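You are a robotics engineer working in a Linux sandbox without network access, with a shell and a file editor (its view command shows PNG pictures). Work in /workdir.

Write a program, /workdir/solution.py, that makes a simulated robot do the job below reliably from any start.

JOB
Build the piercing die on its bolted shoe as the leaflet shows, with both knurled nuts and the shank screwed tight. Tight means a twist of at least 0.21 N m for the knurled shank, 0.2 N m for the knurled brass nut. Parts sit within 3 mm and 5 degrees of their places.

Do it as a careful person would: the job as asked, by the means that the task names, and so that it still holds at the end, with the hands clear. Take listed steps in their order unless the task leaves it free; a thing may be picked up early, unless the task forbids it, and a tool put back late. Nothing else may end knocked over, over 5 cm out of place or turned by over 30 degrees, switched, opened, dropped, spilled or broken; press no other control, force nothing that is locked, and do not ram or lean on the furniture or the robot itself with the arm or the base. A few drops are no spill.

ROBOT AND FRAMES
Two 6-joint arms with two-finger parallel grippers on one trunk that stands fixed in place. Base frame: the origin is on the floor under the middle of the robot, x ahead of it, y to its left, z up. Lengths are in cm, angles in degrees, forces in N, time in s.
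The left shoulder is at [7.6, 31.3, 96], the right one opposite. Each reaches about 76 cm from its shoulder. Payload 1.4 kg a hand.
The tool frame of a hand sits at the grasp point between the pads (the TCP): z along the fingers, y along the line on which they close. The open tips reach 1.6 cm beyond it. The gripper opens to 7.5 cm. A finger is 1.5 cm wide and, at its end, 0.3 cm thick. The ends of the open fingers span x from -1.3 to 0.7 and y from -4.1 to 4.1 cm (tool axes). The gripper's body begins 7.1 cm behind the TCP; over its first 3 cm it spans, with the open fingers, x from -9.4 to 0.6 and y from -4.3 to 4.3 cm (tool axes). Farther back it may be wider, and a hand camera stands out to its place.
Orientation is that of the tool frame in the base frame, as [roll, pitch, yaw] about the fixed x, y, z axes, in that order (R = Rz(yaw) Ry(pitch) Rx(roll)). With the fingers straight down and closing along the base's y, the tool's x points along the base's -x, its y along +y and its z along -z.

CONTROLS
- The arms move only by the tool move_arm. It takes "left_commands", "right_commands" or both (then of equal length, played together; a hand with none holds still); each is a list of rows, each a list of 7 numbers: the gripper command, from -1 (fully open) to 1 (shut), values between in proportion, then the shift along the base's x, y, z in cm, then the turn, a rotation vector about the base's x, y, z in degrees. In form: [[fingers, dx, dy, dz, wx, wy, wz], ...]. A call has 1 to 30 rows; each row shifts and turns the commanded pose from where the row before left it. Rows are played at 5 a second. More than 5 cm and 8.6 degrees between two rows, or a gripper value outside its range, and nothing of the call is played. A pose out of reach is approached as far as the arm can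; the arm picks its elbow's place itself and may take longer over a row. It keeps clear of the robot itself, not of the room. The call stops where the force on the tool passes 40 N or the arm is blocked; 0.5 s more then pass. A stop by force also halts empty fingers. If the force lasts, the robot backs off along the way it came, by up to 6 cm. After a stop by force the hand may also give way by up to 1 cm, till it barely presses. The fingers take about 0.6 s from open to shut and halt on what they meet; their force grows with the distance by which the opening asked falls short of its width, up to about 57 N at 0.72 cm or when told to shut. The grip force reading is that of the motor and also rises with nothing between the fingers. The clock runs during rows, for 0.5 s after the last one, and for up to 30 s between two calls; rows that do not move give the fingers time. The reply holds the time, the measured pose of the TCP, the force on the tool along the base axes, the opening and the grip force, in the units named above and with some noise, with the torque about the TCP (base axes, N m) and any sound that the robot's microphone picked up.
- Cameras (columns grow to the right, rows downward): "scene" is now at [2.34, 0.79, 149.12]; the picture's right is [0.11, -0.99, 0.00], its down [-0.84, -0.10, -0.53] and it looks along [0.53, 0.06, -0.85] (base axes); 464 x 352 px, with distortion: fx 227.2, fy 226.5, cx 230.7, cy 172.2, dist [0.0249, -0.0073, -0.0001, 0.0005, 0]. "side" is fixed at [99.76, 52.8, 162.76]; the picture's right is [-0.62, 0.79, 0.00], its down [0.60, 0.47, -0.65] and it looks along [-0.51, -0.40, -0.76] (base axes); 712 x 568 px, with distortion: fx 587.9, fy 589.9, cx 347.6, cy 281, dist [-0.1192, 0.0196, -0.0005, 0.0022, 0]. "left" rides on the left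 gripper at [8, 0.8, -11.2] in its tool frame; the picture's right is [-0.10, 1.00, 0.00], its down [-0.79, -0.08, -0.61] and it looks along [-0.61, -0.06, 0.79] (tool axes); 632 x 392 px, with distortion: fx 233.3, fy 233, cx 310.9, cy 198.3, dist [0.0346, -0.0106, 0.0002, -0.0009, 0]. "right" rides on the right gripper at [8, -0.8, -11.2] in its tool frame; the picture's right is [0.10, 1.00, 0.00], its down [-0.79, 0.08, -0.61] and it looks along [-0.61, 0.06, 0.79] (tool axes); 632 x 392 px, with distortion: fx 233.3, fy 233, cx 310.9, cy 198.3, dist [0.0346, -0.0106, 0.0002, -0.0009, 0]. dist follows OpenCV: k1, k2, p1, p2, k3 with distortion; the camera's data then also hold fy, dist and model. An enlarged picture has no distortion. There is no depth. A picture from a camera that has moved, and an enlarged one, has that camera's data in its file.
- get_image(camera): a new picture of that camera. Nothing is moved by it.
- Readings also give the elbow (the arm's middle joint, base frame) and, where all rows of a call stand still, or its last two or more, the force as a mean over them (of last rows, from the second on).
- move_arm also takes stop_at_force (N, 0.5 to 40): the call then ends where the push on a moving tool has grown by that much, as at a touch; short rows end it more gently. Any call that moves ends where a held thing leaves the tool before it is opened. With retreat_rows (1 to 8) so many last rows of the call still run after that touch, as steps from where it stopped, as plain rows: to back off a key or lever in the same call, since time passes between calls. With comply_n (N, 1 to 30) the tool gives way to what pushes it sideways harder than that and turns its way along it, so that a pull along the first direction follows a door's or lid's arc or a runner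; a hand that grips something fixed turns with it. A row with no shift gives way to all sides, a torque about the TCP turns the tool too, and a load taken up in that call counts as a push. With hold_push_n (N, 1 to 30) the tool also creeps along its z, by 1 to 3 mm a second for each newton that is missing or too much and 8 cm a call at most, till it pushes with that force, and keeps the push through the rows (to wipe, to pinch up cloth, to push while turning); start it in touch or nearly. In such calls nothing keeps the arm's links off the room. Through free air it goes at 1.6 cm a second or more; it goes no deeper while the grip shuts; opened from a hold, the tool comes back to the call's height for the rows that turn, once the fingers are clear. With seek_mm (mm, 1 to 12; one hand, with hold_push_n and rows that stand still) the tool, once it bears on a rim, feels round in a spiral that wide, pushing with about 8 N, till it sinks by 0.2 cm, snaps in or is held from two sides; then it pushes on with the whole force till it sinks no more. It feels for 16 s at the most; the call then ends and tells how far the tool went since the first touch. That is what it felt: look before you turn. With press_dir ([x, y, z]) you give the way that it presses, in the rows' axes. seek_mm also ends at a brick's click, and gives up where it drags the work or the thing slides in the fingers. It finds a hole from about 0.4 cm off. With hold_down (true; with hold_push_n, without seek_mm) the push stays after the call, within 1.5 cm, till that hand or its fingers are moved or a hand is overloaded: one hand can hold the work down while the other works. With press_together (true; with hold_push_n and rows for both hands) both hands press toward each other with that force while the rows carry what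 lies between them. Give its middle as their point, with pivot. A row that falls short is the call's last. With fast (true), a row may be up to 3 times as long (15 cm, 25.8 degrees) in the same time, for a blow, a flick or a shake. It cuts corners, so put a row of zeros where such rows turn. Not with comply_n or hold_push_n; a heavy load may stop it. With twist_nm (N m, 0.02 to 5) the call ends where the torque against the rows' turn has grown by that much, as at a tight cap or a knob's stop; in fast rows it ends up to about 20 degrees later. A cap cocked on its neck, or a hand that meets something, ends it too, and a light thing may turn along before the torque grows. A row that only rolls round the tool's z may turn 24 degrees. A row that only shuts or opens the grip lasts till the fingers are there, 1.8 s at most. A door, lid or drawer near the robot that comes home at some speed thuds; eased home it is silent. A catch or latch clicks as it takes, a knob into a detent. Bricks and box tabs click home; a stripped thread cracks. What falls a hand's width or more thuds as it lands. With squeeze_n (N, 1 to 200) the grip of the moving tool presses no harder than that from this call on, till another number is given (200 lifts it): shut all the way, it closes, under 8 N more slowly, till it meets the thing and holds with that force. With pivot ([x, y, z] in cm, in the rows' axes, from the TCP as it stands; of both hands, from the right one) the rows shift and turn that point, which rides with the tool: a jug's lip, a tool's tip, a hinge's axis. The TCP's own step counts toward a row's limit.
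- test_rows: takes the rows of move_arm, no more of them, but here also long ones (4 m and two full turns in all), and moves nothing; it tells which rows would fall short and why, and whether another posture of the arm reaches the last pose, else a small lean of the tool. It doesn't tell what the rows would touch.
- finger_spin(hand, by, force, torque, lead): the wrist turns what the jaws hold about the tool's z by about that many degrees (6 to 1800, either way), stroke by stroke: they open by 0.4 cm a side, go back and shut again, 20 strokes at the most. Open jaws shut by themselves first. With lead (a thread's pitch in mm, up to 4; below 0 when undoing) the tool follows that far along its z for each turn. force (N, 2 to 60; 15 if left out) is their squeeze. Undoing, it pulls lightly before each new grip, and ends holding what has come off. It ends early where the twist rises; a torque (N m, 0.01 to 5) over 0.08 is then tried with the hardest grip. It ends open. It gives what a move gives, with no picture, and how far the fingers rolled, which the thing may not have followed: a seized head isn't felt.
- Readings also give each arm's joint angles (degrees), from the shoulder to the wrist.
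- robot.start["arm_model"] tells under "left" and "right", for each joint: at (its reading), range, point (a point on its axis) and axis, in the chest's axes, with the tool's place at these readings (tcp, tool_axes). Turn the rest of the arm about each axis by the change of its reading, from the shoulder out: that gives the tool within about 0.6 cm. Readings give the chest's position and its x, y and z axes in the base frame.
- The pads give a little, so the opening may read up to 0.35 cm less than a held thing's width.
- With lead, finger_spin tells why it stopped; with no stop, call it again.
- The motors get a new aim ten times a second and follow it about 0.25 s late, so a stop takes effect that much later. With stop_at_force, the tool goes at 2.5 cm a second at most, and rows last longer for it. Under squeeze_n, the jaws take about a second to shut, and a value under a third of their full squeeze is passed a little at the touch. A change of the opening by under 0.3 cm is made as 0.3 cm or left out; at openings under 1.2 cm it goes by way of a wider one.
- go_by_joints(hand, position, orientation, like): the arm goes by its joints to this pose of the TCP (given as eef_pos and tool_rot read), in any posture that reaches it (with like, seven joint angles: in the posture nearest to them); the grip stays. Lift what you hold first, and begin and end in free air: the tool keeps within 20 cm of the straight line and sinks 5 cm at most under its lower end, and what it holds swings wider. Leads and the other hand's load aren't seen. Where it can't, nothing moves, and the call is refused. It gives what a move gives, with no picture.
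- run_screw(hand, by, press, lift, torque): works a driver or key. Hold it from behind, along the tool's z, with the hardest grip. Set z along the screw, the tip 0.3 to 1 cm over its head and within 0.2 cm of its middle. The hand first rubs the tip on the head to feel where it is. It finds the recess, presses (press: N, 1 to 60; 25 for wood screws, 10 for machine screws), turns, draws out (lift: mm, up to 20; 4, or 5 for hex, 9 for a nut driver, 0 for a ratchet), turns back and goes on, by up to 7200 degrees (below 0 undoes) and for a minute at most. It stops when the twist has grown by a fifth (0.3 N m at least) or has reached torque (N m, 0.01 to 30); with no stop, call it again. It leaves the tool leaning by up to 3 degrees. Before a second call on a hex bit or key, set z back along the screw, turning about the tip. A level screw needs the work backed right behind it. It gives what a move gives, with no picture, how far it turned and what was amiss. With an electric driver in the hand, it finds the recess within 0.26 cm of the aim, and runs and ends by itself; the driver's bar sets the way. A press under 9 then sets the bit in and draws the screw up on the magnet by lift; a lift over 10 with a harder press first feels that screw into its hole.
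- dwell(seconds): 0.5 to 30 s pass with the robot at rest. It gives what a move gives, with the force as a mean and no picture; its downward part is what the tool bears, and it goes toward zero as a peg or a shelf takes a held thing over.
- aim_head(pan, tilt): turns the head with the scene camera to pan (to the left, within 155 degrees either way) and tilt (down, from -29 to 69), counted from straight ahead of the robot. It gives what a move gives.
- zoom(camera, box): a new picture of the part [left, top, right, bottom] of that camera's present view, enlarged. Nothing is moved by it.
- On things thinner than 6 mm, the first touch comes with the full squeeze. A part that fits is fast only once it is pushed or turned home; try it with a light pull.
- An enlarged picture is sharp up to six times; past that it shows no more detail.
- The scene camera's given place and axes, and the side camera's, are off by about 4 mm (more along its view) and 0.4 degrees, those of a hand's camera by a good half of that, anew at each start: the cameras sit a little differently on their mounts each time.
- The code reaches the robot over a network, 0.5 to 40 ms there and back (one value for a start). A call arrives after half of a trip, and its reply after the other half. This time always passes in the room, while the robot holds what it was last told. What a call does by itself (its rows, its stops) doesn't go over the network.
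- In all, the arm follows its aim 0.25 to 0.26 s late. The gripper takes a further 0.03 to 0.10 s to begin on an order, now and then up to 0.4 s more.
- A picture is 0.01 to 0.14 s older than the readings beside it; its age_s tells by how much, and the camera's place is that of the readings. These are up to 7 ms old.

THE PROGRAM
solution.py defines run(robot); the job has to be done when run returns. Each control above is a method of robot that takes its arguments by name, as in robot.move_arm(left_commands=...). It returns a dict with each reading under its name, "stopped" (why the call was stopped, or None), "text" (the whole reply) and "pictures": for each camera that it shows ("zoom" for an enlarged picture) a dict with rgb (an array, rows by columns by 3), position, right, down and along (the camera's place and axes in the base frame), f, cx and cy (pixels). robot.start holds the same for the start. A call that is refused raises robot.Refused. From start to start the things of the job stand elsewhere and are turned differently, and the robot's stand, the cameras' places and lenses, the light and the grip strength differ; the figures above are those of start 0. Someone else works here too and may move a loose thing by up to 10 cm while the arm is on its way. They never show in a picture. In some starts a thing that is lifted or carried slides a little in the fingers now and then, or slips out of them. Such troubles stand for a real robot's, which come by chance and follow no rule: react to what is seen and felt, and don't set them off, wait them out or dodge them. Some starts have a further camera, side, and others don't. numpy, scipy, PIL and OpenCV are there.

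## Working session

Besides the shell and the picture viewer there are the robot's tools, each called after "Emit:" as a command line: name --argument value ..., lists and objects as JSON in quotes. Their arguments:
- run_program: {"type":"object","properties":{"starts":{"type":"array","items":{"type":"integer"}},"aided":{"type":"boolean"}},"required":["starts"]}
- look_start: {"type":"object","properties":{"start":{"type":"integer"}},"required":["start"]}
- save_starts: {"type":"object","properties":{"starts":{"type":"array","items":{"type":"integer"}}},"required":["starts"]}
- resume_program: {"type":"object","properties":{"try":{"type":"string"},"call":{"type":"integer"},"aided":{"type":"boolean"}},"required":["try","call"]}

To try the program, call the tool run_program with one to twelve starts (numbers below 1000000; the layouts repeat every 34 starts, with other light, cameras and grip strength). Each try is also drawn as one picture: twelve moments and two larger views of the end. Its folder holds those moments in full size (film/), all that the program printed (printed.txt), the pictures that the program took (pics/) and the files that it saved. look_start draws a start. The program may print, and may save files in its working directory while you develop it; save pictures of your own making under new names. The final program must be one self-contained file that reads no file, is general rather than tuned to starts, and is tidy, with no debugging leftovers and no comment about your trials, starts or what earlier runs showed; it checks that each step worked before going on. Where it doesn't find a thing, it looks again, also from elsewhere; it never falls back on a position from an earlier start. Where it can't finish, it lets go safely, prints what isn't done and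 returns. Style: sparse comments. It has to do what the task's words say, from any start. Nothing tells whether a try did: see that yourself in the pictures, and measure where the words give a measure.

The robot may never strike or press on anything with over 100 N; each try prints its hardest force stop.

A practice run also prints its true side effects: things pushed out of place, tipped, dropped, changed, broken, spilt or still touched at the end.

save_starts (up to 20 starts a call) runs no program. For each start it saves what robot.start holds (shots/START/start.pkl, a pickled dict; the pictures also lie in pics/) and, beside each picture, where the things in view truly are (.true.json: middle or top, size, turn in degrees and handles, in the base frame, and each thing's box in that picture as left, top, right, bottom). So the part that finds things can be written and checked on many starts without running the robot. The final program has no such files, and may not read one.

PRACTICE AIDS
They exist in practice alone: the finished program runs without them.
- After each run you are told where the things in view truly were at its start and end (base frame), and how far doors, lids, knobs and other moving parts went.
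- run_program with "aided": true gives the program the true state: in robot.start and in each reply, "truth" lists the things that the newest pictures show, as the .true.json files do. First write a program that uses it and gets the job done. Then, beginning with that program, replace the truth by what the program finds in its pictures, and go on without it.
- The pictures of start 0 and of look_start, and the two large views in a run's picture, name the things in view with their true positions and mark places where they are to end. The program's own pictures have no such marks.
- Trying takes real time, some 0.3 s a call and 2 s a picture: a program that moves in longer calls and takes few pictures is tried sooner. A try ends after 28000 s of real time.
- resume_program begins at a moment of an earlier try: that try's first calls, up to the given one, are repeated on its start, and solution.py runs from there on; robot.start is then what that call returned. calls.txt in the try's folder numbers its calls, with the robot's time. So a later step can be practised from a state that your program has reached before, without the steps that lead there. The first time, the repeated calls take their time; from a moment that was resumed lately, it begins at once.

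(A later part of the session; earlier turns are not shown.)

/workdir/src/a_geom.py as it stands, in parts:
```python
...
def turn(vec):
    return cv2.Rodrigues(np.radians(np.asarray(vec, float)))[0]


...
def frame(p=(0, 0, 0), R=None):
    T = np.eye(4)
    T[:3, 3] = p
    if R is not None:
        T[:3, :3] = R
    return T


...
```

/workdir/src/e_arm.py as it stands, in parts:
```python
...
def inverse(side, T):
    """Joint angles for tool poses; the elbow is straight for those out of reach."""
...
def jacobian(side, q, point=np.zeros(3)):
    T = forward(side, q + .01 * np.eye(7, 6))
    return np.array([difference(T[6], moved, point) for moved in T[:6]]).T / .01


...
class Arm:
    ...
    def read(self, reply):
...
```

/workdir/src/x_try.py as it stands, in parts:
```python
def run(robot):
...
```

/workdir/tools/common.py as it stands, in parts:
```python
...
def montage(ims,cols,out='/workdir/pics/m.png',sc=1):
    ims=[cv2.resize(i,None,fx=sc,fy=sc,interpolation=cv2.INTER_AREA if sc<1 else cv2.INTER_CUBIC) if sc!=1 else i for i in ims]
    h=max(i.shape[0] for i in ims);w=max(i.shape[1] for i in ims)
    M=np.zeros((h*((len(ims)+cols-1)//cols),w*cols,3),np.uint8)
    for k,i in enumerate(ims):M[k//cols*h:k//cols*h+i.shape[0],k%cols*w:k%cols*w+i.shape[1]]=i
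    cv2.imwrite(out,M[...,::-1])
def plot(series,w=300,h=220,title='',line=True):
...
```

```bash
cd /workdir; grep -v "found " runs/011_start2/log.txt | cut -c1-230 | grep -v " look \|checkpoint" | tail -n +9
```

```text
30 40 BLOCK 0 left cost 0.2 tilt 0 [43.6  44.94 74.  ] final
38 52   before grip [ 0.01 -0.01 -0.07 -0.94  0.01  0.36] [-3.  -1.6  1.7]
39 53   gripped 4.58 50.8 [ 0.07  0.02 -0.05 -0.85 -0.16  0.37] [6.4 2.5 0.5]
45 63   over mouth [-0.15  0.7   0.22 -0.4   0.12  0.58]
49 66   steered [-0.23  0.32  0.17 -0.94 -0.19 -0.1 ] [-5.3  5.  -2.8]
50 68   lowered [-0.07  0.16 -0.04  0.22 -0.1   0.06] [-13.4  13.9  -4.4] 
51 70   lowered [-0.08 -0.02  0.23 -0.48 -0.34 -0.01] [-9.2  7.9 -0.3] 
54 72   check block 0.95 [-0.06 -0.04  0.04 -0.03 -0.01 -0.01] hand [-0.02 -0.03 -0.24  0.33  0.08  0.01]
54 72 BUTTON -1.6 left cost 0.5 tilt 0 [25.48  1.16 74.  ] final
62 81   before grip [ 0.01 -0.02  0.08  0.03  0.03  0.28] [-2.2  1.8  1.4]
63 82   gripped 1.44 51.3 [ 0.01 -0.03  0.09  0.02  0.03  0.27] [-0.8  1.5  1.6]
70 88   over mouth [-0.01 -0.08  0.43  0.52 -0.31 -0.15]
74 91   steered [-0.01  0.    0.49  0.74 -0.36 -0.23] [-9.7  6.7 -0.9]
75 92   lowered [-0.04  0.02 -0.2   0.08  0.11  0.03] [ 1.1 -1.3  5. ] 
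78 94   check button 0.81 [-0.02 -0.03  0.03  0.19 -0.26 -0.  ] hand [-0.   -0.06  0.08 -0.   -0.03  0.01]
78 94 BUTTON 1.6 left cost 0.5 tilt 0 [46.82 18.88 74.  ] final
85 102   before grip [-0.03  0.    0.    0.12 -0.04 -0.8 ] [-2.3  0.4  0.5]
86 103   gripped 1.46 51.0 [-0.01 -0.   -0.06  0.07 -0.23 -0.8 ] [ 3.6 -1.   0.4]
93 111   over mouth [ 0.4   0.35  0.44  0.93 -0.16  0.09]
97 114   steered [ 0.08 -0.06  0.38 -0.61  0.81  1.45] [ 4.  -4.8 -0.7]
98 116   lowered [ 0.05 -0.06  0.22 -0.27 -0.23  0.1 ] [ 6.5 -4.5 -0.9] 
101 118   check button 0.80 [-0.01 -0.01  0.16 -0.23  0.04  0.  ] hand [ 0.04  0.01 -0.02  0.04  0.1   0.1 ]
101 118 PIN 0 left cost 0.2 tilt 5 [35.61 24.45 74.8 ] final
107 125   before grip [ 0.03 -0.02 -0.08 -0.02 -0.14 -0.07] [-0.6  0.2  3.6]
108 126   gripped 1.06 51.1 [-0.08  0.01 -0.09 -0.01 -0.15 -0.18] [0.2 0.5 2.3]
115 132   over mouth [ 0.25 -0.14  0.76 -0.38 -0.23  0.26]
119 136   steered [ 0.13 -0.07  0.74 -0.58  0.32 -3.1 ] [-9.1  6.7  1. ]
120 138   lowered [ 0.13 -0.08  0.11 -0.1  -0.3  -0.1 ] [ 7.3 -4.9  0.6] 
121 138   lowered [ 0.04 -0.07 -0.09 -0.19 -0.25  0.04] [ 5.5 -4.2  1.6] 
124 140   check pin 0.90 [-0.03 -0.03 -0.06  0.19 -0.35 -0.  ] hand [-0.   -0.01  0.    0.1  -0.06 -0.08]
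124 140 SPACER -4 left cost 0.9 tilt 10 [50.95 45.46 74.  ] final
132 150   before grip [-0.17 -0.06 -0.   -0.06  0.2  -0.05] [-1.9 -0.5 -0.1]
133 151   gripped 2.09 51.1 [-0.02 -0.02  0.   -0.01 -0.1  -0.07] [1.7 0.7 0.1]
140 158   over mouth [-0.14  0.16  0.72 -0.24  0.68 -0.  ]
144 162   steered [ 0.1  -0.03  0.82 -0.8   0.4   5.75] [-2.6  2.2  0. ]
145 163   lowered [-0.05  0.05  0.54 -0.16 -0.14  0.11] [ 13.5 -11.2   2.5] 
147 163   probed [ 0.2   0.29 -0.24 -0.03  0.42  0.35]
148 184    >> move_arm None | left joints allow a turn about the tool's z of: [160.0, -80.0] / the left tool went since the first touch: [0.03, -0.06, -0.03]
148 184   sought [ 0.34  0.08 -3.93 -1.   -1.01 -0.83] [ 5.7 -2.1 13.1]
150 184   probed [ 0.25 -0.02 -3.59 -0.91 -1.34 -1.02]
153 187   check spacer 0.69 [-0.03  0.05  0.05 -0.13  0.92 -0.  ] hand [ 0.05 -0.1  -0.04 -0.13 -0.05  0.12]
153 187 SPACER 4 left cost 3.1 tilt -15 [62.7  39.49 74.  ] final
164 198   before grip [-0.49 -0.22 -0.03  0.19  0.35  1.1 ] [10.3  4.2 -2.1]
165 199   gripped 2.06 50.8 [-0.38 -0.19 -0.01  0.24  0.03  1.1 ] [4.  2.  0.3]
172 206   over mouth [-0.18  0.12  0.44  0.63 -0.62  0.08]
175 208   steered [-0.02 -0.    0.4  -0.05  0.24  1.62] [-3.6  0.8 -0.3]
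176 210   lowered [ 0.02  0.01 -0.2   0.04  0.1   0.05] [-16.6   6.    0.1] 
177 211   lowered [ 0.05 -0.03  0.05 -0.03 -0.04  0.03] [ 0.3 -0.2  1.6] 
180 213   check spacer 0.85 [ 0.04 -0.03 -0.03  0.08 -0.06  0.  ] hand [ 0.14 -0.   -0.07 -0.01 -0.11  0.2 ]
180 213 STRIPPER 0 left cost 0.1 tilt 5 [37.71 25.16 74.  ] final
185 222   before grip [-0.12  0.05  0.02 -0.04  0.26  0.07] [ 2.6 -2.5  0.8]
186 224   gripped 4.56 51.1 [-0.12  0.06 -0.01 -0.13  0.31  0.17] [ 0.6 -1.1  3.2]
191 229   over mouth [-0.08 -0.05  0.03  0.15  0.06  0.29]
195 233   steered [-0.03  0.05  0.01  0.39 -0.34 -0.16] [ 5.8 -4.5 -2.6]
196 234   lowered [-0.02  0.02 -0.34 -0.19 -0.07  0.15] [ 5.  -4.3  0. ] 
197 235   lowered [-0.02  0.01  0.01 -0.02  0.02  0.03] [ 3.9 -2.3  1.2] 
200 237   check stripper 0.96 [0.06 0.11 0.03 0.17 0.26 0.08] hand [ 0.16  0.08 -0.01  0.   -0.17  0.1 ]
200 237 NUT -4 right cost 0.5 tilt 0 [ 40.62 -34.69  74.  ] final
208 250   before grip [-0.09  0.01 -0.01 -0.02 -0.1  -0.06] [ 3.8 -0.2 -0.5]
209 251   gripped 2.35 51.1 [-0.11  0.01 -0.02 -0.02 -0.1  -0.07] [ 1.8  0.4 -0.5]
216 258   over mouth [ 0.27 -0.2   0.41 -1.88  0.18 -0.02]
220 261   steered [ 0.01 -0.03  0.26 -0.89  0.99  0.04] [ 7.2  4.1 -1. ]
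221 262   lowered [-0.05 -0.03 -0.06 -0.21  0.26  0.04] [ 7.3  5.6 -0.5] 
223 262   probed [-0.04 -0.08 -0.75 -0.33  0.04  0.2 ]
224 293    >> finger_spin the arm has no room for the strokes | fingers rolled: 153.0 / strokes: 5 / stopped: the arm has no room for the strokes
224 293   spun [  26.32   44.39   81.98   52.05    5.29 -117.53] 2.45 [-4.34 -0.01  5.8 ]
225 293   check nut 0.83 [-0.03  0.03  0.77  0.38 -0.05 -0.  ] hand [ 0.   -0.11  0.03  0.04  0.03 -0.08]
226 316    >> finger_spin the arm has no room for the strokes | fingers rolled: 3.0 / strokes: 3 / stopped: the arm has no room for the strokes
226 316   spun [  25.98   44.25   82.45   51.44    6.15 -117.21] 2.42 [-4.43 -0.03  5.83]
227 316   check nut 0.80 [-0.02  0.03  0.77  0.41 -0.05 -0.  ] hand [-0.02  0.02  0.01 -0.02  0.07  0.17]
228 341    >> finger_spin the arm has no room for the strokes | fingers rolled: 3.0 / strokes: 3 / stopped: the arm has no room for the strokes
228 341   spun [  25.64   44.26   82.54   51.63    6.64 -117.22] 2.38 [-4.57  0.03  5.82]
229 341   check nut 0.80 [-0.02  0.02  0.77  0.36  0.15 -0.  ] hand [ 0.03  0.04  0.02  0.04  0.01 -0.04]
230 366    >> finger_spin the arm has no room for the strokes | fingers rolled: 3.0 / strokes: 3 / stopped: the arm has no room for the strokes
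230 366   spun [  25.45   44.54   82.13   51.99    7.32 -117.19] 2.38 [-4.47  0.    5.85]
231 366   check nut 0.77 [-0.01  0.02  0.77  0.3   0.14 -0.  ] hand [-0.01 -0.    0.    0.03  0.02  0.09]
232 392    >> finger_spin the arm has no room for the strokes | fingers rolled: 3.0 / strokes: 3 / stopped: the arm has no room for the strokes
232 392   spun [  25.4    44.79   81.71   52.25    7.94 -117.3 ] 2.38 [-4.3  0.   5.9]
233 392   check nut 0.81 [-0.01  0.03  0.8   0.39  0.   -0.  ] hand [-0.01 -0.   -0.03  0.    0.02 -0.02]
234 394 NUT 4 right cost 1.4 tilt 0 [ 53.95 -37.16  74.  ] final
241 402   before grip [ 0.03 -0.   -0.1  -0.47 -0.01  0.43] [-5.5 -0.5  0.8]
242 403   gripped 2.35 51.3 [ 0.08 -0.01 -0.07 -0.49 -0.15  0.43] [ 4.  -0.8  0.1]
249 410   over mouth [ 0.16 -0.19  0.32 -0.09 -0.41 -0.02]
250 411   steered [ 0.01 -0.04  0.3   0.32 -0.01  0.27] [ 2.   1.3 -1. ]
251 413   lowered [-0.02 -0.02 -0.01 -0.05 -0.35 -0.13] [5.4 2.1 0.7] 
253 413   probed [-0.02 -0.01 -0.84  0.54 -0.06 -0.27]
254 415    >> finger_spin the wrist has no room to roll | fingers rolled: 0.0 / strokes: 0 / stopped: the wrist has no room to roll
254 415   spun [  36.08   60.54   48.74   70.82    1.13 -111.29] 2.4 [3.87 0.02 6.61]
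255 415   check nut 0.69 [-0.02  0.02  0.78  0.44  0.09  0.  ] hand [ 0.04  0.04  0.11 -0.01 -0.05 -0.08]
256 418    >> finger_spin the wrist has no room to roll | fingers rolled: 0.0 / strokes: 0 / stopped: the wrist has no room to roll
256 418   spun [  36.08   60.74   48.35   71.14    1.13 -111.29] 2.4 [ 3.91 -0.02  6.71]
257 418   check nut 0.68 [-0.02  0.01  0.81  0.36  0.03  0.  ] hand [-0.    0.01  0.04 -0.01 -0.04 -0.02]
258 420    >> finger_spin the wrist has no room to roll | fingers rolled: 0.0 / strokes: 0 / stopped: the wrist has no room to roll
258 420   spun [  36.09   60.61   48.56   70.97    1.11 -111.3 ] 2.4 [ 3.93 -0.03  6.78]
259 420   check nut 0.67 [-0.02  0.01  0.81  0.41  0.13 -0.  ] hand [-0.01 -0.01 -0.01 -0.04 -0.02  0.01]
260 422    >> finger_spin the wrist has no room to roll | fingers rolled: 0.0 / strokes: 0 / stopped: the wrist has no room to roll
260 422   spun [  36.09   60.61   48.56   70.97    1.11 -111.3 ] 2.4 [ 3.92 -0.02  6.77]
261 422   check nut 0.69 [-0.03  0.02  0.82  0.48  0.04  0.  ] hand [-0.    0.   -0.01 -0.04 -0.02 -0.01]
262 425    >> finger_spin the wrist has no room to roll | fingers rolled: 0.0 / strokes: 0 / stopped: the wrist has no room to roll
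262 425   spun [  36.12   60.67   48.45   71.05    1.02 -111.33] 2.4 [ 3.92 -0.01  6.75]
263 425   check nut 0.67 [-0.03  0.02  0.81  0.28  0.01 -0.  ] hand [-0.    0.01  0.02  0.01 -0.01  0.02]
264 426 PILLAR -8.5 left cost 0.7 tilt -10 [55.21 37.23 74.6 ] final
273 441   before grip [-0.06 -0.02  0.05  0.71  0.63  0.84] [ 7.6  1.9 -1.3]
274 442   gripped 1.51 50.8 [-0.07 -0.04  0.04  0.63  0.6   0.88] [-0.4 -0.2 -0.6]
281 449   over mouth [-0.25  0.6   0.23  0.97  0.51  0.35]
285 452   steered [ 0.43 -0.36  0.46 -0.69 -1.16 -5.36] [ 3.  -2.4  0.2]
286 454   lowered [ 0.84 -0.56  0.89 -1.   -1.6  -0.32] [ 15.6 -11.3  -1.6] 
288 454   probed [ 0.8  -0.56 -0.05 -1.21 -1.48 -0.23]
289 474    >> move_arm None | left joints allow a turn about the tool's z of: [230.0, 0.0] / the left tool went since the first touch: [-0.34, 0.02, -0.08]
289 474   sought [  1.29  -1.98  -0.26 -11.29  -7.86  -0.39] [ 4.9 -3.   9.3]
291 474   probed [ 1.69 -1.26 -0.03 -5.08 -9.55 -0.91]
292 491    >> move_arm None | left joints allow a turn about the tool's z of: [230.0, -10.0] / the left tool went since the first touch: [-0.04, 0.77, -0.11]
292 491   sought [  1.66  -0.68  -0.22  -7.09 -10.2   -1.22] [-6.6  2.6  7.7]
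294 491   probed [  1.9   -0.99  -0.04  -8.13 -10.71  -1.33]
297 492   over mouth [ 1.96 -0.84 -0.1  -3.22 -2.34  0.12]
301 496   steered [ 0.1   1.3  -0.9   1.43 -0.42  3.61] [11.  -4.8  5.6]
302 497   lowered [ 0.08  1.07 -0.41  1.89  0.22  1.16] [-3.9  7.2  8.3] 
303 499   lowered [-0.04  0.08  0.15  0.42  0.42  0.05] [ 3.1  1.  12.6] 
306 501   check pillar 0.53 [ 0.03  0.04 -0.2   0.22 -1.17  0.  ] hand [ 0.3   0.14 -0.12  0.11  0.12  0.23]
306 501 PILLAR 8.5 left cost 0.0 tilt 0 [55.57 32.22 74.6 ] final
308 502 TROUBLE the pillar is not where it was
322 505 TROUBLE no pillar can be taken
```

```bash
cd /workdir; grep -v "found " runs/011_start0/log.txt | cut -c1-230 | grep -v "checkpoint" | tail -n +9
```

```text
31 47   look block 1.08 body [-0.07  0.16 -0.   -0.02 -0.01 -0.03] hand [ 0.05 -0.1   0.02  0.12  0.12 -0.  ]
33 48   look block 1.10 body [ 0.   -0.    0.   -0.04 -0.02  0.01] hand [-0.01  0.07 -0.01  0.12  0.08 -0.01]
36 51   before grip [ 0.07  0.04  0.04 -0.08 -0.14 -0.08] [ 3.4 -2.8  1.2]
37 52   gripped 4.59 56.6 [-0.03  0.09 -0.01 -0.01 -0.02 -0.08] [-1.2 -0.6  3.3]
40 56   seat look 1.07 0.93 held [ 0.01  0.05 -0.13  2.97 -0.01 -0.28] hand [-0.19 -0.01  0.02  0.11  0.04  0.  ]
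42 57   seat look 1.06 0.86 held [ 0.    0.    0.    0.14 -0.   -0.01] hand [ 0.02  0.12 -0.01  0.21  0.02 -0.09]
42 57   over mouth [-0.27  0.22  0.14  0.22  0.7  -0.16]
46 60   steered [-0.06  0.03 -0.09 -0.26  0.29  0.11] [ 5.4 -1.3 -5.6]
47 61   lowered [-0.2   0.06 -0.71  0.3   0.55 -0.07] [-8.4  4.4 -2.7] 
48 63   lowered [-0.16  0.1   0.08  0.16  0.2  -0.06] [-2.5  0.5  0.3] 
51 65   check block 1.08 [-0.02  0.    0.05  0.08  0.02 -0.14] hand [ 0.09 -0.08 -0.1   0.17  0.1   0.03]
51 65 BUTTON -1.6 left cost 0.6 tilt -5 [39.96  1.42 74.  ] final
53 69   look button 0.83 body [-0.02  0.04  0.   -0.03 -0.03 -0.  ] hand [ 0.02 -0.02 -0.14  0.12  0.13 -0.  ]
55 70   look button 0.94 body [ 0.   -0.   -0.   -0.05 -0.    0.  ] hand [-0.02  0.02  0.02  0.14  0.01 -0.  ]
58 72   before grip [-0.06 -0.02  0.06 -0.98  1.2  -0.15] [ 2.4 -3.1 -0.8]
59 73   gripped 1.47 56.9 [-0.07 -0.02  0.04 -1.04  1.29 -0.37] [ 0.3 -1.  -0.4]
64 82   seat look 0.94 0.96 held [ 0.01  0.12 -0.08  0.44 -0.09  0.  ] hand [-0.03  0.03  0.11 -0.13 -0.21  0.02]
67 84   seat look 0.93 0.95 held [-0.   -0.06  0.03 -0.17 -0.    0.  ] hand [ 0.03  0.09 -0.11 -0.01  0.11 -0.  ]
67 84   over mouth [ 0.13 -0.04  0.39 -0.19  0.11  0.06]
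68 85   steered [ 0.03 -0.01  0.41 -0.22  0.01 -1.65] [ 2.5 -0.9 -0.4]
69 86   lowered [ 0.5  -0.21  0.75 -0.43 -1.06 -0.11] [ 6.1 -1.7  5.5] 
71 86   seat look 0.88 0.96 held [ 0.01  0.03  0.03 -0.22  0.07 -0.  ] hand [-0.02 -0.01 -0.06  0.11 -0.1  -0.02]
71 86   probed [ 0.48 -0.2   0.02 -0.55 -1.09 -0.13]
72 103    >> move_arm None | left joints allow a turn about the tool's z of: [220.0, -20.0] / the left tool went since the first touch: [-0.07, -0.07, 0.02]
72 103   sought [ 0.47 -0.24 -0.29 -3.39 -4.32  0.33] [-1.7  0.1  9.7]
74 103   seat look 0.92 0.90 held [-0.02 -0.06  0.02  0.42  0.03  0.  ] hand [ 0.12 -0.13  0.31 -0.16 -0.05  0.2 ]
74 103   probed [ 0.56 -0.44  0.06 -3.13 -4.34  0.52]
75 120    >> move_arm None | left joints allow a turn about the tool's z of: [220.0, -20.0] / the left tool went since the first touch: [-0.1, 0.01, 0.0]
75 120   sought [ 0.59 -0.27  0.07 -3.45 -6.56  1.29] [-1.4  0.  10.2]
77 120   seat look 0.84 0.92 held [ 0.    0.04  0.02  1.07 -0.35  0.  ] hand [-0.02 -0.19 -0.03 -0.08 -0.08 -0.13]
77 120   probed [ 0.57 -0.36  0.05 -2.48 -7.    1.09]
80 122   seat look 0.90 0.95 held [-0.03 -0.06  0.05 -0.21  0.42 -0.  ] hand [ 0.22  0.13  0.18 -0.25 -0.08  0.06]
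80 122   over mouth [ 0.55 -0.45  0.2  -1.9   0.17 -0.7 ]
84 125   steered [ 0.2  -0.12  0.23 -1.24  0.   -2.  ] [ 7.2 -2.4  9.1]
85 126   lowered [ 0.13 -0.33  0.87 -0.98 -0.3  -0.57] [ 8.7 -1.2 13.1] 
87 126   seat look 0.87 0.93 held [ 0.03  0.01 -0.05  1.46 -0.73  0.  ] hand [ 0.01  0.12 -0.03 -0.15 -0.15  0.05]
87 126   probed [ 0.17 -0.18  0.06  0.33 -1.17 -0.54]
88 134    >> move_arm stopped in row 2 (left hand): it sank and bears again, or is held from two sides; the commanded pose is now the measured one | left joints allow a turn about the tool's z of: [220.0, -20.0] / the left tool we
88 134   sought [ 0.3  -0.06 -0.51  0.55 -2.33  0.46] [0.  1.2 0.6]
90 134   seat look 0.82 0.90 held [-0.03  0.02  0.02  0.14 -0.06 -0.  ] hand [-0.23 -0.05 -0.21  0.09  0.16 -0.08]
90 134   probed [-0.03 -0.08 -0.68  0.78 -2.22  0.37]
93 136   check button 0.83 [-0.01 -0.01 -0.04  0.24 -0.13 -0.  ] hand [ 0.04 -0.04 -0.1   0.07 -0.04 -0.15]
93 136 BUTTON 1.6 left cost 1.0 tilt 0 [49.14 24.07 74.  ] final
95 139   look button 0.88 body [ 0.15  0.02  0.    0.01 -0.01 -0.  ] hand [-0.05 -0.01 -0.02 -0.03  0.04 -0.  ]
97 140   look button 0.98 body [-0.    0.01  0.   -0.01  0.    0.  ] hand [ 0.04 -0.08 -0.01  0.02 -0.01 -0.  ]
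99 142   before grip [-0.03 -0.02  0.01 -0.03  0.05  0.11] [-0.7 -1.   2.8]
100 143   gripped 1.45 57.3 [ 0.01 -0.02 -0.01 -0.05 -0.15  0.12] [ 0.6 -0.1  2.4]
105 151   seat look 0.89 0.91 held [ 0.   -0.04  0.    0.07  0.16 -0.  ] hand [-0.07 -0.05  0.06  0.4   0.29  0.01]
108 152   seat look 0.88 0.90 held [ 0.01 -0.05 -0.01 -0.28 -0.04  0.  ] hand [-0.    0.07 -0.07  0.07  0.04 -0.07]
108 152   over mouth [ 0.12 -0.11  0.38 -0.57 -0.13 -0.22]
112 156   steered [ 0.07  0.03  0.52 -0.55 -0.57  3.6 ] [ 0.5 -1.5 -2.1]
113 157   lowered [ 0.27 -0.1   0.7  -0.22 -0.66  0.27] [-5.   1.9  3.6] 
115 157   seat look 0.82 0.89 held [-0.05 -0.04 -0.06  0.14 -0.12  0.  ] hand [ 0.05  0.08  0.05  0.21 -0.21  0.28]
115 157   probed [ 0.3  -0.02 -0.01  0.12 -0.99  0.54]
116 175    >> move_arm None | left joints allow a turn about the tool's z of: [40.0, -200.0] / the left tool went since the first touch: [0.0, -0.02, -0.02]
116 175   sought [ 0.41  0.03 -0.24  1.45 -5.26 -0.15] [ 3.6 -3.  11.2]
118 175   seat look 0.84 0.95 held [ 0.01  0.    0.02  0.8  -0.98  0.  ] hand [ 0.09 -0.02  0.19  0.12 -0.18 -0.04]
118 175   probed [ 0.51  0.02 -0.03  2.38 -6.42 -0.21]
119 192    >> move_arm None | left joints allow a turn about the tool's z of: [40.0, -200.0] / the left tool went since the first touch: [-0.04, -0.05, -0.02]
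119 192   sought [ 0.49 -0.03 -0.08  2.78 -7.6   0.03] [ 4.  -0.7  9.8]
121 192   seat look 0.80 0.95 held [ 0.01  0.01  0.01 -2.03  0.69  0.  ] hand [ 0.01  0.01  0.04  0.14 -0.02  0.03]
121 192   probed [ 0.51 -0.03 -0.04  0.89 -6.92  0.17]
124 193   seat look 0.78 0.91 held [-0.02  0.   -0.    0.51 -0.1   0.  ] hand [ 0.28  0.12  0.01 -0.08 -0.11  0.07]
124 193   over mouth [ 0.48 -0.03 -0.01  0.18 -1.   -0.79]
128 196   steered [ 0.11 -0.07 -0.02 -0.44 -0.77 -0.68] [0.3 0.4 8.7]
129 198   lowered [-0.11  0.03 -0.17  0.09  0.23 -0.01] [-4.   2.5  8.7] 
132 200   check button 0.89 [-0.09  0.03  0.01 -0.15 -0.3   0.  ] hand [ 0.02 -0.14 -0.09 -0.08 -0.15 -0.13]
132 200 PIN 0 left cost 0.1 tilt 0 [38.71 53.59 74.  ] final
134 205   look pin 0.80 body [-0.05  0.33  0.    0.06 -0.01  0.  ] hand [ 0.03 -0.18 -0.15 -0.36  0.11 -0.01]
136 206   look pin 0.03 body [ 0. -0.  0.  0.  0. -0.] hand [ 0.    0.04 -0.    0.   -0.   -0.  ]
136 206 TROUBLE the pin is not where it was
150 211 TROUBLE no pin can be taken
```

```bash
cd /workdir
cat > /tmp/a.py <<'E'
exec(open('/workdir/tools/lib.py').read())
import sys
def moves(run):
    f=open('/workdir/runs/%s/moves.pkl'%run,'rb');out=[]
    while True:
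        try: out.append(pickle.load(f))
        except EOFError: return out
def meas(r,n): return frame(r[n+'_eef_pos'],Rotation.from_euler('xyz',r[n+'_tool_rot'],degrees=True).as_matrix())
def history(run):
    s=run.split('start')[1];st=pickle.load(open('/workdir/shots/%s/start.pkl'%s,'rb'))
    cmd={n:meas(st,n) for n in('left','right')};prev={n:inverse(1 if n=='left' else -1,cmd[n]) for n in cmd};ok={n:True for n in cmd};H=[]
    for name,kw,r in moves(run):
        for n in cmd:
            side=1 if n=='left' else -1
            q=inverse(side,meas(r,n));rows=kw.get(n+'_commands');aims=[inverse(side,cmd[n])]
            for row in rows or []:
                cmd[n]=frame(cmd[n][:3,3]+row[1:4],turn(row[4:])@cmd[n][:3,:3]);aims.append(inverse(side,cmd[n]))
            mine=rows or kw.get('hand')==n
            if mine and (len(kw)>1): ok[n]=False
            if mine and r['stopped'] and 'measured' in r['stopped']: cmd[n]=meas(r,n);ok[n]=True;aims[-1]=q
            if mine: H.append(dict(n=n,t=r['t'],aims=np.array(aims),q0=prev[n],q=q,ok=ok[n],kw=kw,r=r,force=np.array(r[n+'_ft_force'])))
            prev[n]=q
    return H
if __name__=='__main__':
    np.set_printoptions(precision=2,suppress=True,linewidth=250)
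    for h in history(sys.argv[1]):
        if float(sys.argv[2])<=h['t']<=float(sys.argv[3]): print('%s %.0f %2d %d'%(h['n'][0],h['t'],len(h['aims'])-1,h['ok']),'daim',h['aims'][-1]-h['aims'][0],'dq',h['q']-h['q0'],'lag',h['aims'][-1]-h['q'])
E
python3 /tmp/a.py 011_start7 40 90
```

```text
r 45 25 1 daim [-131.42  -49.55   36.9    13.      8.03   59.66] dq [-130.83  -48.37   36.44   12.42    7.07   59.06] lag [-0.4  -0.51  0.1   0.79  0.49  0.32]
l 51 25 1 daim [-135.17   54.99  -29.79  -23.7    -1.17  -37.88] dq [-134.71   53.01  -29.17  -23.01   -1.29  -38.  ] lag [-0.14  1.2  -0.23 -0.2   0.38 -0.39]
l 52  1 1 daim [ 1.25  1.83  0.23 -2.58  1.91 -0.04] dq [ 1.04  2.15 -0.02 -1.79  1.67 -0.13] lag [ 0.08  0.88  0.02 -0.98  0.63 -0.3 ]
l 52  1 1 daim [-1.36 -2.12 -0.63 -0.25 -1.14  1.1 ] dq [-0.86 -0.18 -0.01 -0.56 -0.34  0.66] lag [-0.42 -1.06 -0.59 -0.67 -0.17  0.14]
l 53  1 1 daim [ 0.32 -0.28 -0.01  0.58 -0.14 -1.05] dq [ 0.21 -0.49  0.01 -0.17  0.01 -0.71] lag [-0.31 -0.85 -0.61  0.08 -0.31 -0.19]
l 54  4 1 daim [-0.37  4.14  1.78 -3.94 -0.1   0.86] dq [-0.5   2.25  1.08 -3.55 -0.04  0.5 ] lag [-0.18  1.04  0.09 -0.31 -0.38  0.17]
l 55  1 1 daim [ 1.12 -1.   -0.57  1.3  -0.79 -0.92] dq [ 0.61  0.04 -0.29  1.05 -0.53 -0.41] lag [ 0.33  0.   -0.2  -0.05 -0.64 -0.34]
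l 56  1 1 daim [-0.99  0.03  0.47 -1.15  1.53  0.81] dq [-0.35 -0.07  0.14 -0.86  0.53  0.35] lag [-0.31  0.11  0.14 -0.35  0.36  0.12]
l 57  1 1 daim [0. 0. 0. 0. 0. 0.] dq [-0.16  0.01  0.02  0.05  0.06  0.16] lag [-0.15  0.1   0.12 -0.4   0.29 -0.04]
l 59  4 1 daim [ 0.15 -4.17 -2.98  5.67 -0.24 -0.06] dq [-0.02 -1.05 -1.48  4.09 -0.06 -0.08] lag [ 0.02 -3.02 -1.37  1.18  0.11 -0.02]
l 61 10 1 daim [ 17.33  -0.04  -8.64  10.96  -1.21 -16.56] dq [ 17.15  -2.44  -9.49  12.04  -0.9  -16.06] lag [ 0.2  -0.62 -0.53  0.1  -0.2  -0.52]
l 62  1 1 daim [ 0.13 -2.36  0.75 -1.48  1.47  0.32] dq [-0.03 -0.64  1.06 -1.43  0.49  0.14] lag [ 0.36 -2.35 -0.84  0.05  0.78 -0.34]
l 63  1 1 daim [-0.33  1.23 -0.23 -0.49  0.68  0.12] dq [-0.11  0.07  0.13 -0.13  0.08 -0.09] lag [ 0.14 -1.18 -1.2  -0.31  1.38 -0.12]
l 64  1 1 daim [-0.1  -1.27 -0.   -0.08  0.21 -0.1 ] dq [ 0.   -0.01 -0.42 -0.17  0.69 -0.  ] lag [ 0.03 -2.44 -0.77 -0.22  0.9  -0.22]
l 64  1 1 daim [ 0.    1.26 -0.34  1.28 -0.45  0.01] dq [ 0.01  0.04 -0.02  0.42 -0.08 -0.01] lag [ 0.02 -1.22 -1.09  0.64  0.52 -0.2 ]
l 65  1 1 daim [ 0.01  0.04  0.01 -1.   -0.08 -0.01] dq [-0.1   0.01 -0.06 -0.38  0.08  0.1 ] lag [ 0.13 -1.18 -1.02  0.02  0.37 -0.3 ]
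l 66  4 1 daim [ 0.74  1.13  2.57 -2.26 -1.17 -0.5 ] dq [ 0.35  0.08  0.47 -0.92 -0.35 -0.15] lag [ 0.52 -0.13  1.09 -1.32 -0.45 -0.66]
l 69  7 1 daim [ 0.1  -2.94  0.7  -0.23 -0.02  0.05] dq [ 0.07 -0.68  0.89 -0.69 -0.15 -0.17] lag [ 0.55 -2.38  0.89 -0.86 -0.32 -0.44]
l 71  7 1 daim [ 0.03 -0.03 -0.    0.97  0.01  0.8 ] dq [ 0.01 -0.4   0.78 -0.38  0.01  0.19] lag [ 0.57 -2.01  0.11  0.5  -0.31  0.16]
l 72  1 1 daim [ 0.05  2.43 -3.1   2.19 -0.02 -0.32] dq [ 0.22  0.98 -1.58  1.92 -0.23 -0.03] lag [ 0.39 -0.57 -1.41  0.77 -0.11 -0.12]
l 72  1 1 daim [-0.29 -2.12  0.17 -0.37 -0.25 -0.03] dq [-0.1  -0.04 -0.61  0.44 -0.46 -0.  ] lag [ 0.19 -2.65 -0.62 -0.04  0.1  -0.15]
l 73  1 1 daim [-0.1   1.29 -0.5   0.4   1.16  0.43] dq [-0.07  0.01 -0.   -0.26  0.68  0.27] lag [ 0.16 -1.37 -1.12  0.62  0.58  0.  ]
l 74  1 1 daim [-0.06  0.   -0.01  0.6  -1.23 -0.88] dq [-0.08 -0.01 -0.09  0.63 -0.64 -0.32] lag [ 0.18 -1.36 -1.04  0.59 -0.01 -0.56]
l 74  1 1 daim [-0.08 -0.   -0.08 -0.3   1.16 -0.19] dq [ 0.    0.08 -0.38  0.1   0.4  -0.1 ] lag [ 0.11 -1.44 -0.74  0.19  0.75 -0.65]
l 76  4 1 daim [-0.3  -1.25  2.99 -3.47  0.11  0.86] dq [-0.19 -0.38  1.5  -2.16  0.27  0.1 ] lag [-0.01 -2.31  0.76 -1.12  0.6   0.12]
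l 78  7 1 daim [ 0.85 -0.84  1.11 -0.5  -1.24 -0.36] dq [ 0.33 -0.9   1.47 -1.25 -0.25 -0.02] lag [ 0.51 -2.25  0.41 -0.37 -0.4  -0.23]
l 80  7 1 daim [-0.41  2.14  0.29  0.84  0.02 -0.03] dq [-0.17  0.16  0.02  0.02  0.1   0.06] lag [ 0.27 -0.26  0.68  0.45 -0.48 -0.31]
l 81  1 1 daim [ 0.44  0.23 -3.47  2.25  0.02  0.07] dq [ 0.28  0.52 -0.97  1.79 -0.37 -0.09] lag [ 0.44 -0.56 -1.82  0.91 -0.1  -0.15]
l 82  1 1 daim [-0.28 -2.23  0.47 -0.51  0.45 -0.12] dq [-0.09 -0.12 -0.59  0.32  0.16 -0.01] lag [ 0.25 -2.67 -0.76  0.07  0.19 -0.26]
l 82  1 1 daim [-0.09  1.2  -0.5   1.01 -0.56  0.02] dq [-0.01  0.01  0.05  0.2  -0.32  0.01] lag [ 0.17 -1.49 -1.3   0.88 -0.05 -0.26]
l 84  4 1 daim [-0.44  1.07  3.16 -3.79  1.15  0.45] dq [-0.22  0.09  0.72 -1.47  0.61  0.02] lag [-0.05 -0.51  1.14 -1.43  0.49  0.18]
l 86  7 1 daim [ 0.93 -2.64  0.16 -0.01 -1.14 -0.76] dq [ 0.41 -0.75  0.92 -0.74 -0.45 -0.1 ] lag [ 0.47 -2.4   0.38 -0.7  -0.2  -0.49]
l 88  7 1 daim [-0.93 -0.11  0.05  0.96  0.58  0.72] dq [-0.46 -0.19  0.32  0.13  0.19  0.15] lag [-0.   -2.32  0.12  0.13  0.19  0.08]
```

```bash
cd /workdir; cat > /tmp/b.py <<'E'
exec(open('/tmp/a.py').read().split("if __name__")[0])
np.set_printoptions(precision=2,suppress=True,linewidth=250)
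rows=[]
for run in ['011_start7','009_start7','011_start2']:
    H=[h for h in history(run) if h['ok'] and h['n']=='left']
    L=[];T=[]
    for h in H:
        J=jacobian(1,h['q']);J=np.r_[J[:3]*np.degrees(1)/100,J[3:]]
        T.append(J.T@np.r_[h['force'],h['r']['left_moment']]);L.append(h['aims'][-1]-h['q'])
    L=np.array(L);T=np.array(T);rows.append((L,T))
    for j in range(6):
        k=np.polyfit(L[:,j],T[:,j],1);print(run,j,len(L),k*(57.3,1),'res in deg',np.std(T[:,j]-np.polyval(k,L[:,j]))/abs(k[0]),'lag sd',L[:,j].std())
import inspect;print(inspect.getsource(plot))
pickle.dump(rows,open('/tmp/rows.pkl','wb'))
E
python3 /tmp/b.py; cat tools/common.py | head -60
```

```text
011_start7 0 37 [-65.87   0.01] res in deg 0.30833801117842474 lag sd 0.2522858353437221
011_start7 1 37 [-26.17   0.54] res in deg 3.387308847464052 lag sd 1.1489622189335797
011_start7 2 37 [-102.49   -0.25] res in deg 0.8792736793898032 lag sd 0.8002771767006109
011_start7 3 37 [33.44 -0.34] res in deg 2.6653967877292257 lag sd 0.6489452659661017
011_start7 4 37 [-4.8  -0.05] res in deg 1.4952911295658926 lag sd 0.47436901490256655
011_start7 5 37 [-15.84  -0.09] res in deg 0.8663189421974016 lag sd 0.2706169420947956
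import json,glob,cv2,numpy as np,pickle,os,re
np.set_printoptions(precision=2,suppress=True,linewidth=170)
def loadpic(png):
    d=json.load(open(png[:-4]+'.json'));d={k:(np.array(v) if isinstance(v,list) else v) for k,v in d.items()}
    d['rgb']=cv2.imread(png)[...,::-1].copy();return d
def truth(s):
    d={}
    for f in glob.glob(f'/workdir/shots/{s}/pics/*.true.json'):
        for th in json.load(open(f))['things']: d[(th['name'],tuple(th['centre']))]=th
    return list(d.values())
def montage(ims,cols,out='/workdir/pics/m.png',sc=1):
    ims=[cv2.resize(i,None,fx=sc,fy=sc,interpolation=cv2.INTER_AREA if sc<1 else cv2.INTER_CUBIC) if sc!=1 else i for i in ims]
    h=max(i.shape[0] for i in ims);w=max(i.shape[1] for i in ims)
    M=np.zeros((h*((len(ims)+cols-1)//cols),w*cols,3),np.uint8)
    for k,i in enumerate(ims):M[k//cols*h:k//cols*h+i.shape[0],k%cols*w:k%cols*w+i.shape[1]]=i
    cv2.imwrite(out,M[...,::-1])
def plot(series,w=300,h=220,title='',line=True):
    im=np.full((h,w,3),255,np.uint8);A=np.vstack([np.c_[x,y] for x,y in series]);lo,hi=A.min(0),A.max(0);sp=np.maximum(hi-lo,1e-9)
    f=lambda P:np.c_[8+(P[:,0]-lo[0])/sp[0]*(w-16),h-14-(P[:,1]-lo[1])/sp[1]*(h-30)].astype(np.int32)
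    z=f(np.zeros((1,2)))[0];cv2.line(im,(int(z[0]),0),(int(z[0]),h),(200,200,200));cv2.line(im,(0,int(z[1])),(w,int(z[1])),(200,200,200))
    for (x,y),c in zip(series,[(0,0,255),(255,0,0),(0,150,0),(0,0,0),(200,0,200),(0,180,180)]*5):
        P=f(np.c_[x,y])
        if line: cv2.polylines(im,[P],False,c)
        for p in P: cv2.circle(im,(int(p[0]),int(p[1])),2,c,-1)
    cv2.putText(im,'%s x%.2f..%.2f y%.2f..%.2f'%(title,lo[0],hi[0],lo[1],hi[1]),(2,11),0,.38,(0,0,0));cv2.rectangle(im,(0,0),(w-1,h-1),(0,0,0));return imTraceback (most recent call last):
  File "/tmp/b.py", line 5, in <module>
    H=[h for h in history(run) if h['ok'] and h['n']=='left']
                  ~~~~~~~^^^^^
  File "<string>", line 12, in history
  File "<string>", line 4, in moves
FileNotFoundError: [Errno 2] No such file or directory: '/workdir/runs/009_start7/moves.pkl'
```

```bash
cd /workdir; cat > /tmp/b.py <<'E'
exec(open('/tmp/a.py').read().split("if __name__")[0])
np.set_printoptions(precision=2,suppress=True,linewidth=250)
ims=[]
for run in ['011_start7','011_start2']:
    H=[h for h in history(run) if h['ok'] and h['n']=='left']
    L=[];T=[]
    for h in H:
        J=jacobian(1,h['q']);J=np.r_[J[:3]*np.degrees(1)/100,J[3:]]
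        T.append(J.T@np.r_[h['force'],h['r']['left_moment']]);L.append(h['aims'][-1]-h['q'])
    L=np.array(L);T=np.array(T)
    for j in range(6):
        ims.append(plot([(L[:,j],T[:,j])],title='J%d'%(j+1),line=False))
montage(ims,3)
print(H[20]['r']['text'])
print([ (round(h['t']),h['r']['left_joint angles'],h['q']) for h in H[20:23]])
E
python3 /tmp/b.py
```

```text
t: 69.6
left_eef_pos: [44.71, 0.95, 78.26]
left_tool_rot: [178.7, 0.2, 88.4]
left_ft_force: [-9.2, 7.9, -0.3]
left_moment: [0.23, 0.06, 0.12]
left_gripper_width: 4.58
left_grasp_force: 50.9
left_joint angles: [41.1, 64.7, 0.0, 50.5, 63.7, 90.6, -50.6]
left_elbow: [25.5, 12.99, 107.3]
right_eef_pos: [8.96, -53.0, 100.43]
right_tool_rot: [-179.5, 0.5, 97.5]
right_ft_force: [2.0, -2.4, 0.6]
right_moment: [-0.1, 0.0, -0.05]
right_gripper_width: 7.49
right_grasp_force: 0.1
right_joint angles: [-82.3, 0.5, 0.0, 98.5, 80.5, 90.5, 0.1]
right_elbow: [6.3, -32.2, 122.42]
left joints allow a turn about the tool's z of: [60.0, -170.0]
chest position: [-0.02, 0.0, 95.99]
chest axes: [[1.0, 0.0, 0.0], [0.0, 1.0, 0.0], [0.0, 0.0, 1.0]]
head pan, tilt: [0.0, 56.9]
[(70, [41.1, 64.7, 0.0, 50.5, 63.7, 90.6, -50.6], array([-41.14,  64.69,  50.47,  63.71,   0.67, -50.47])), (70, [41.2, 64.7, 0.0, 50.6, 63.5, 90.5, -50.6], array([-41.17,  64.61,  50.71,  63.42,   0.52, -50.53])), (72, [41.1, 61.7, 0.0, 46.9, 68.1, 90.5, -50.5], array([-41.07,  61.7 ,  46.89,  68.17,   0.47, -50.5 ]))]
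```

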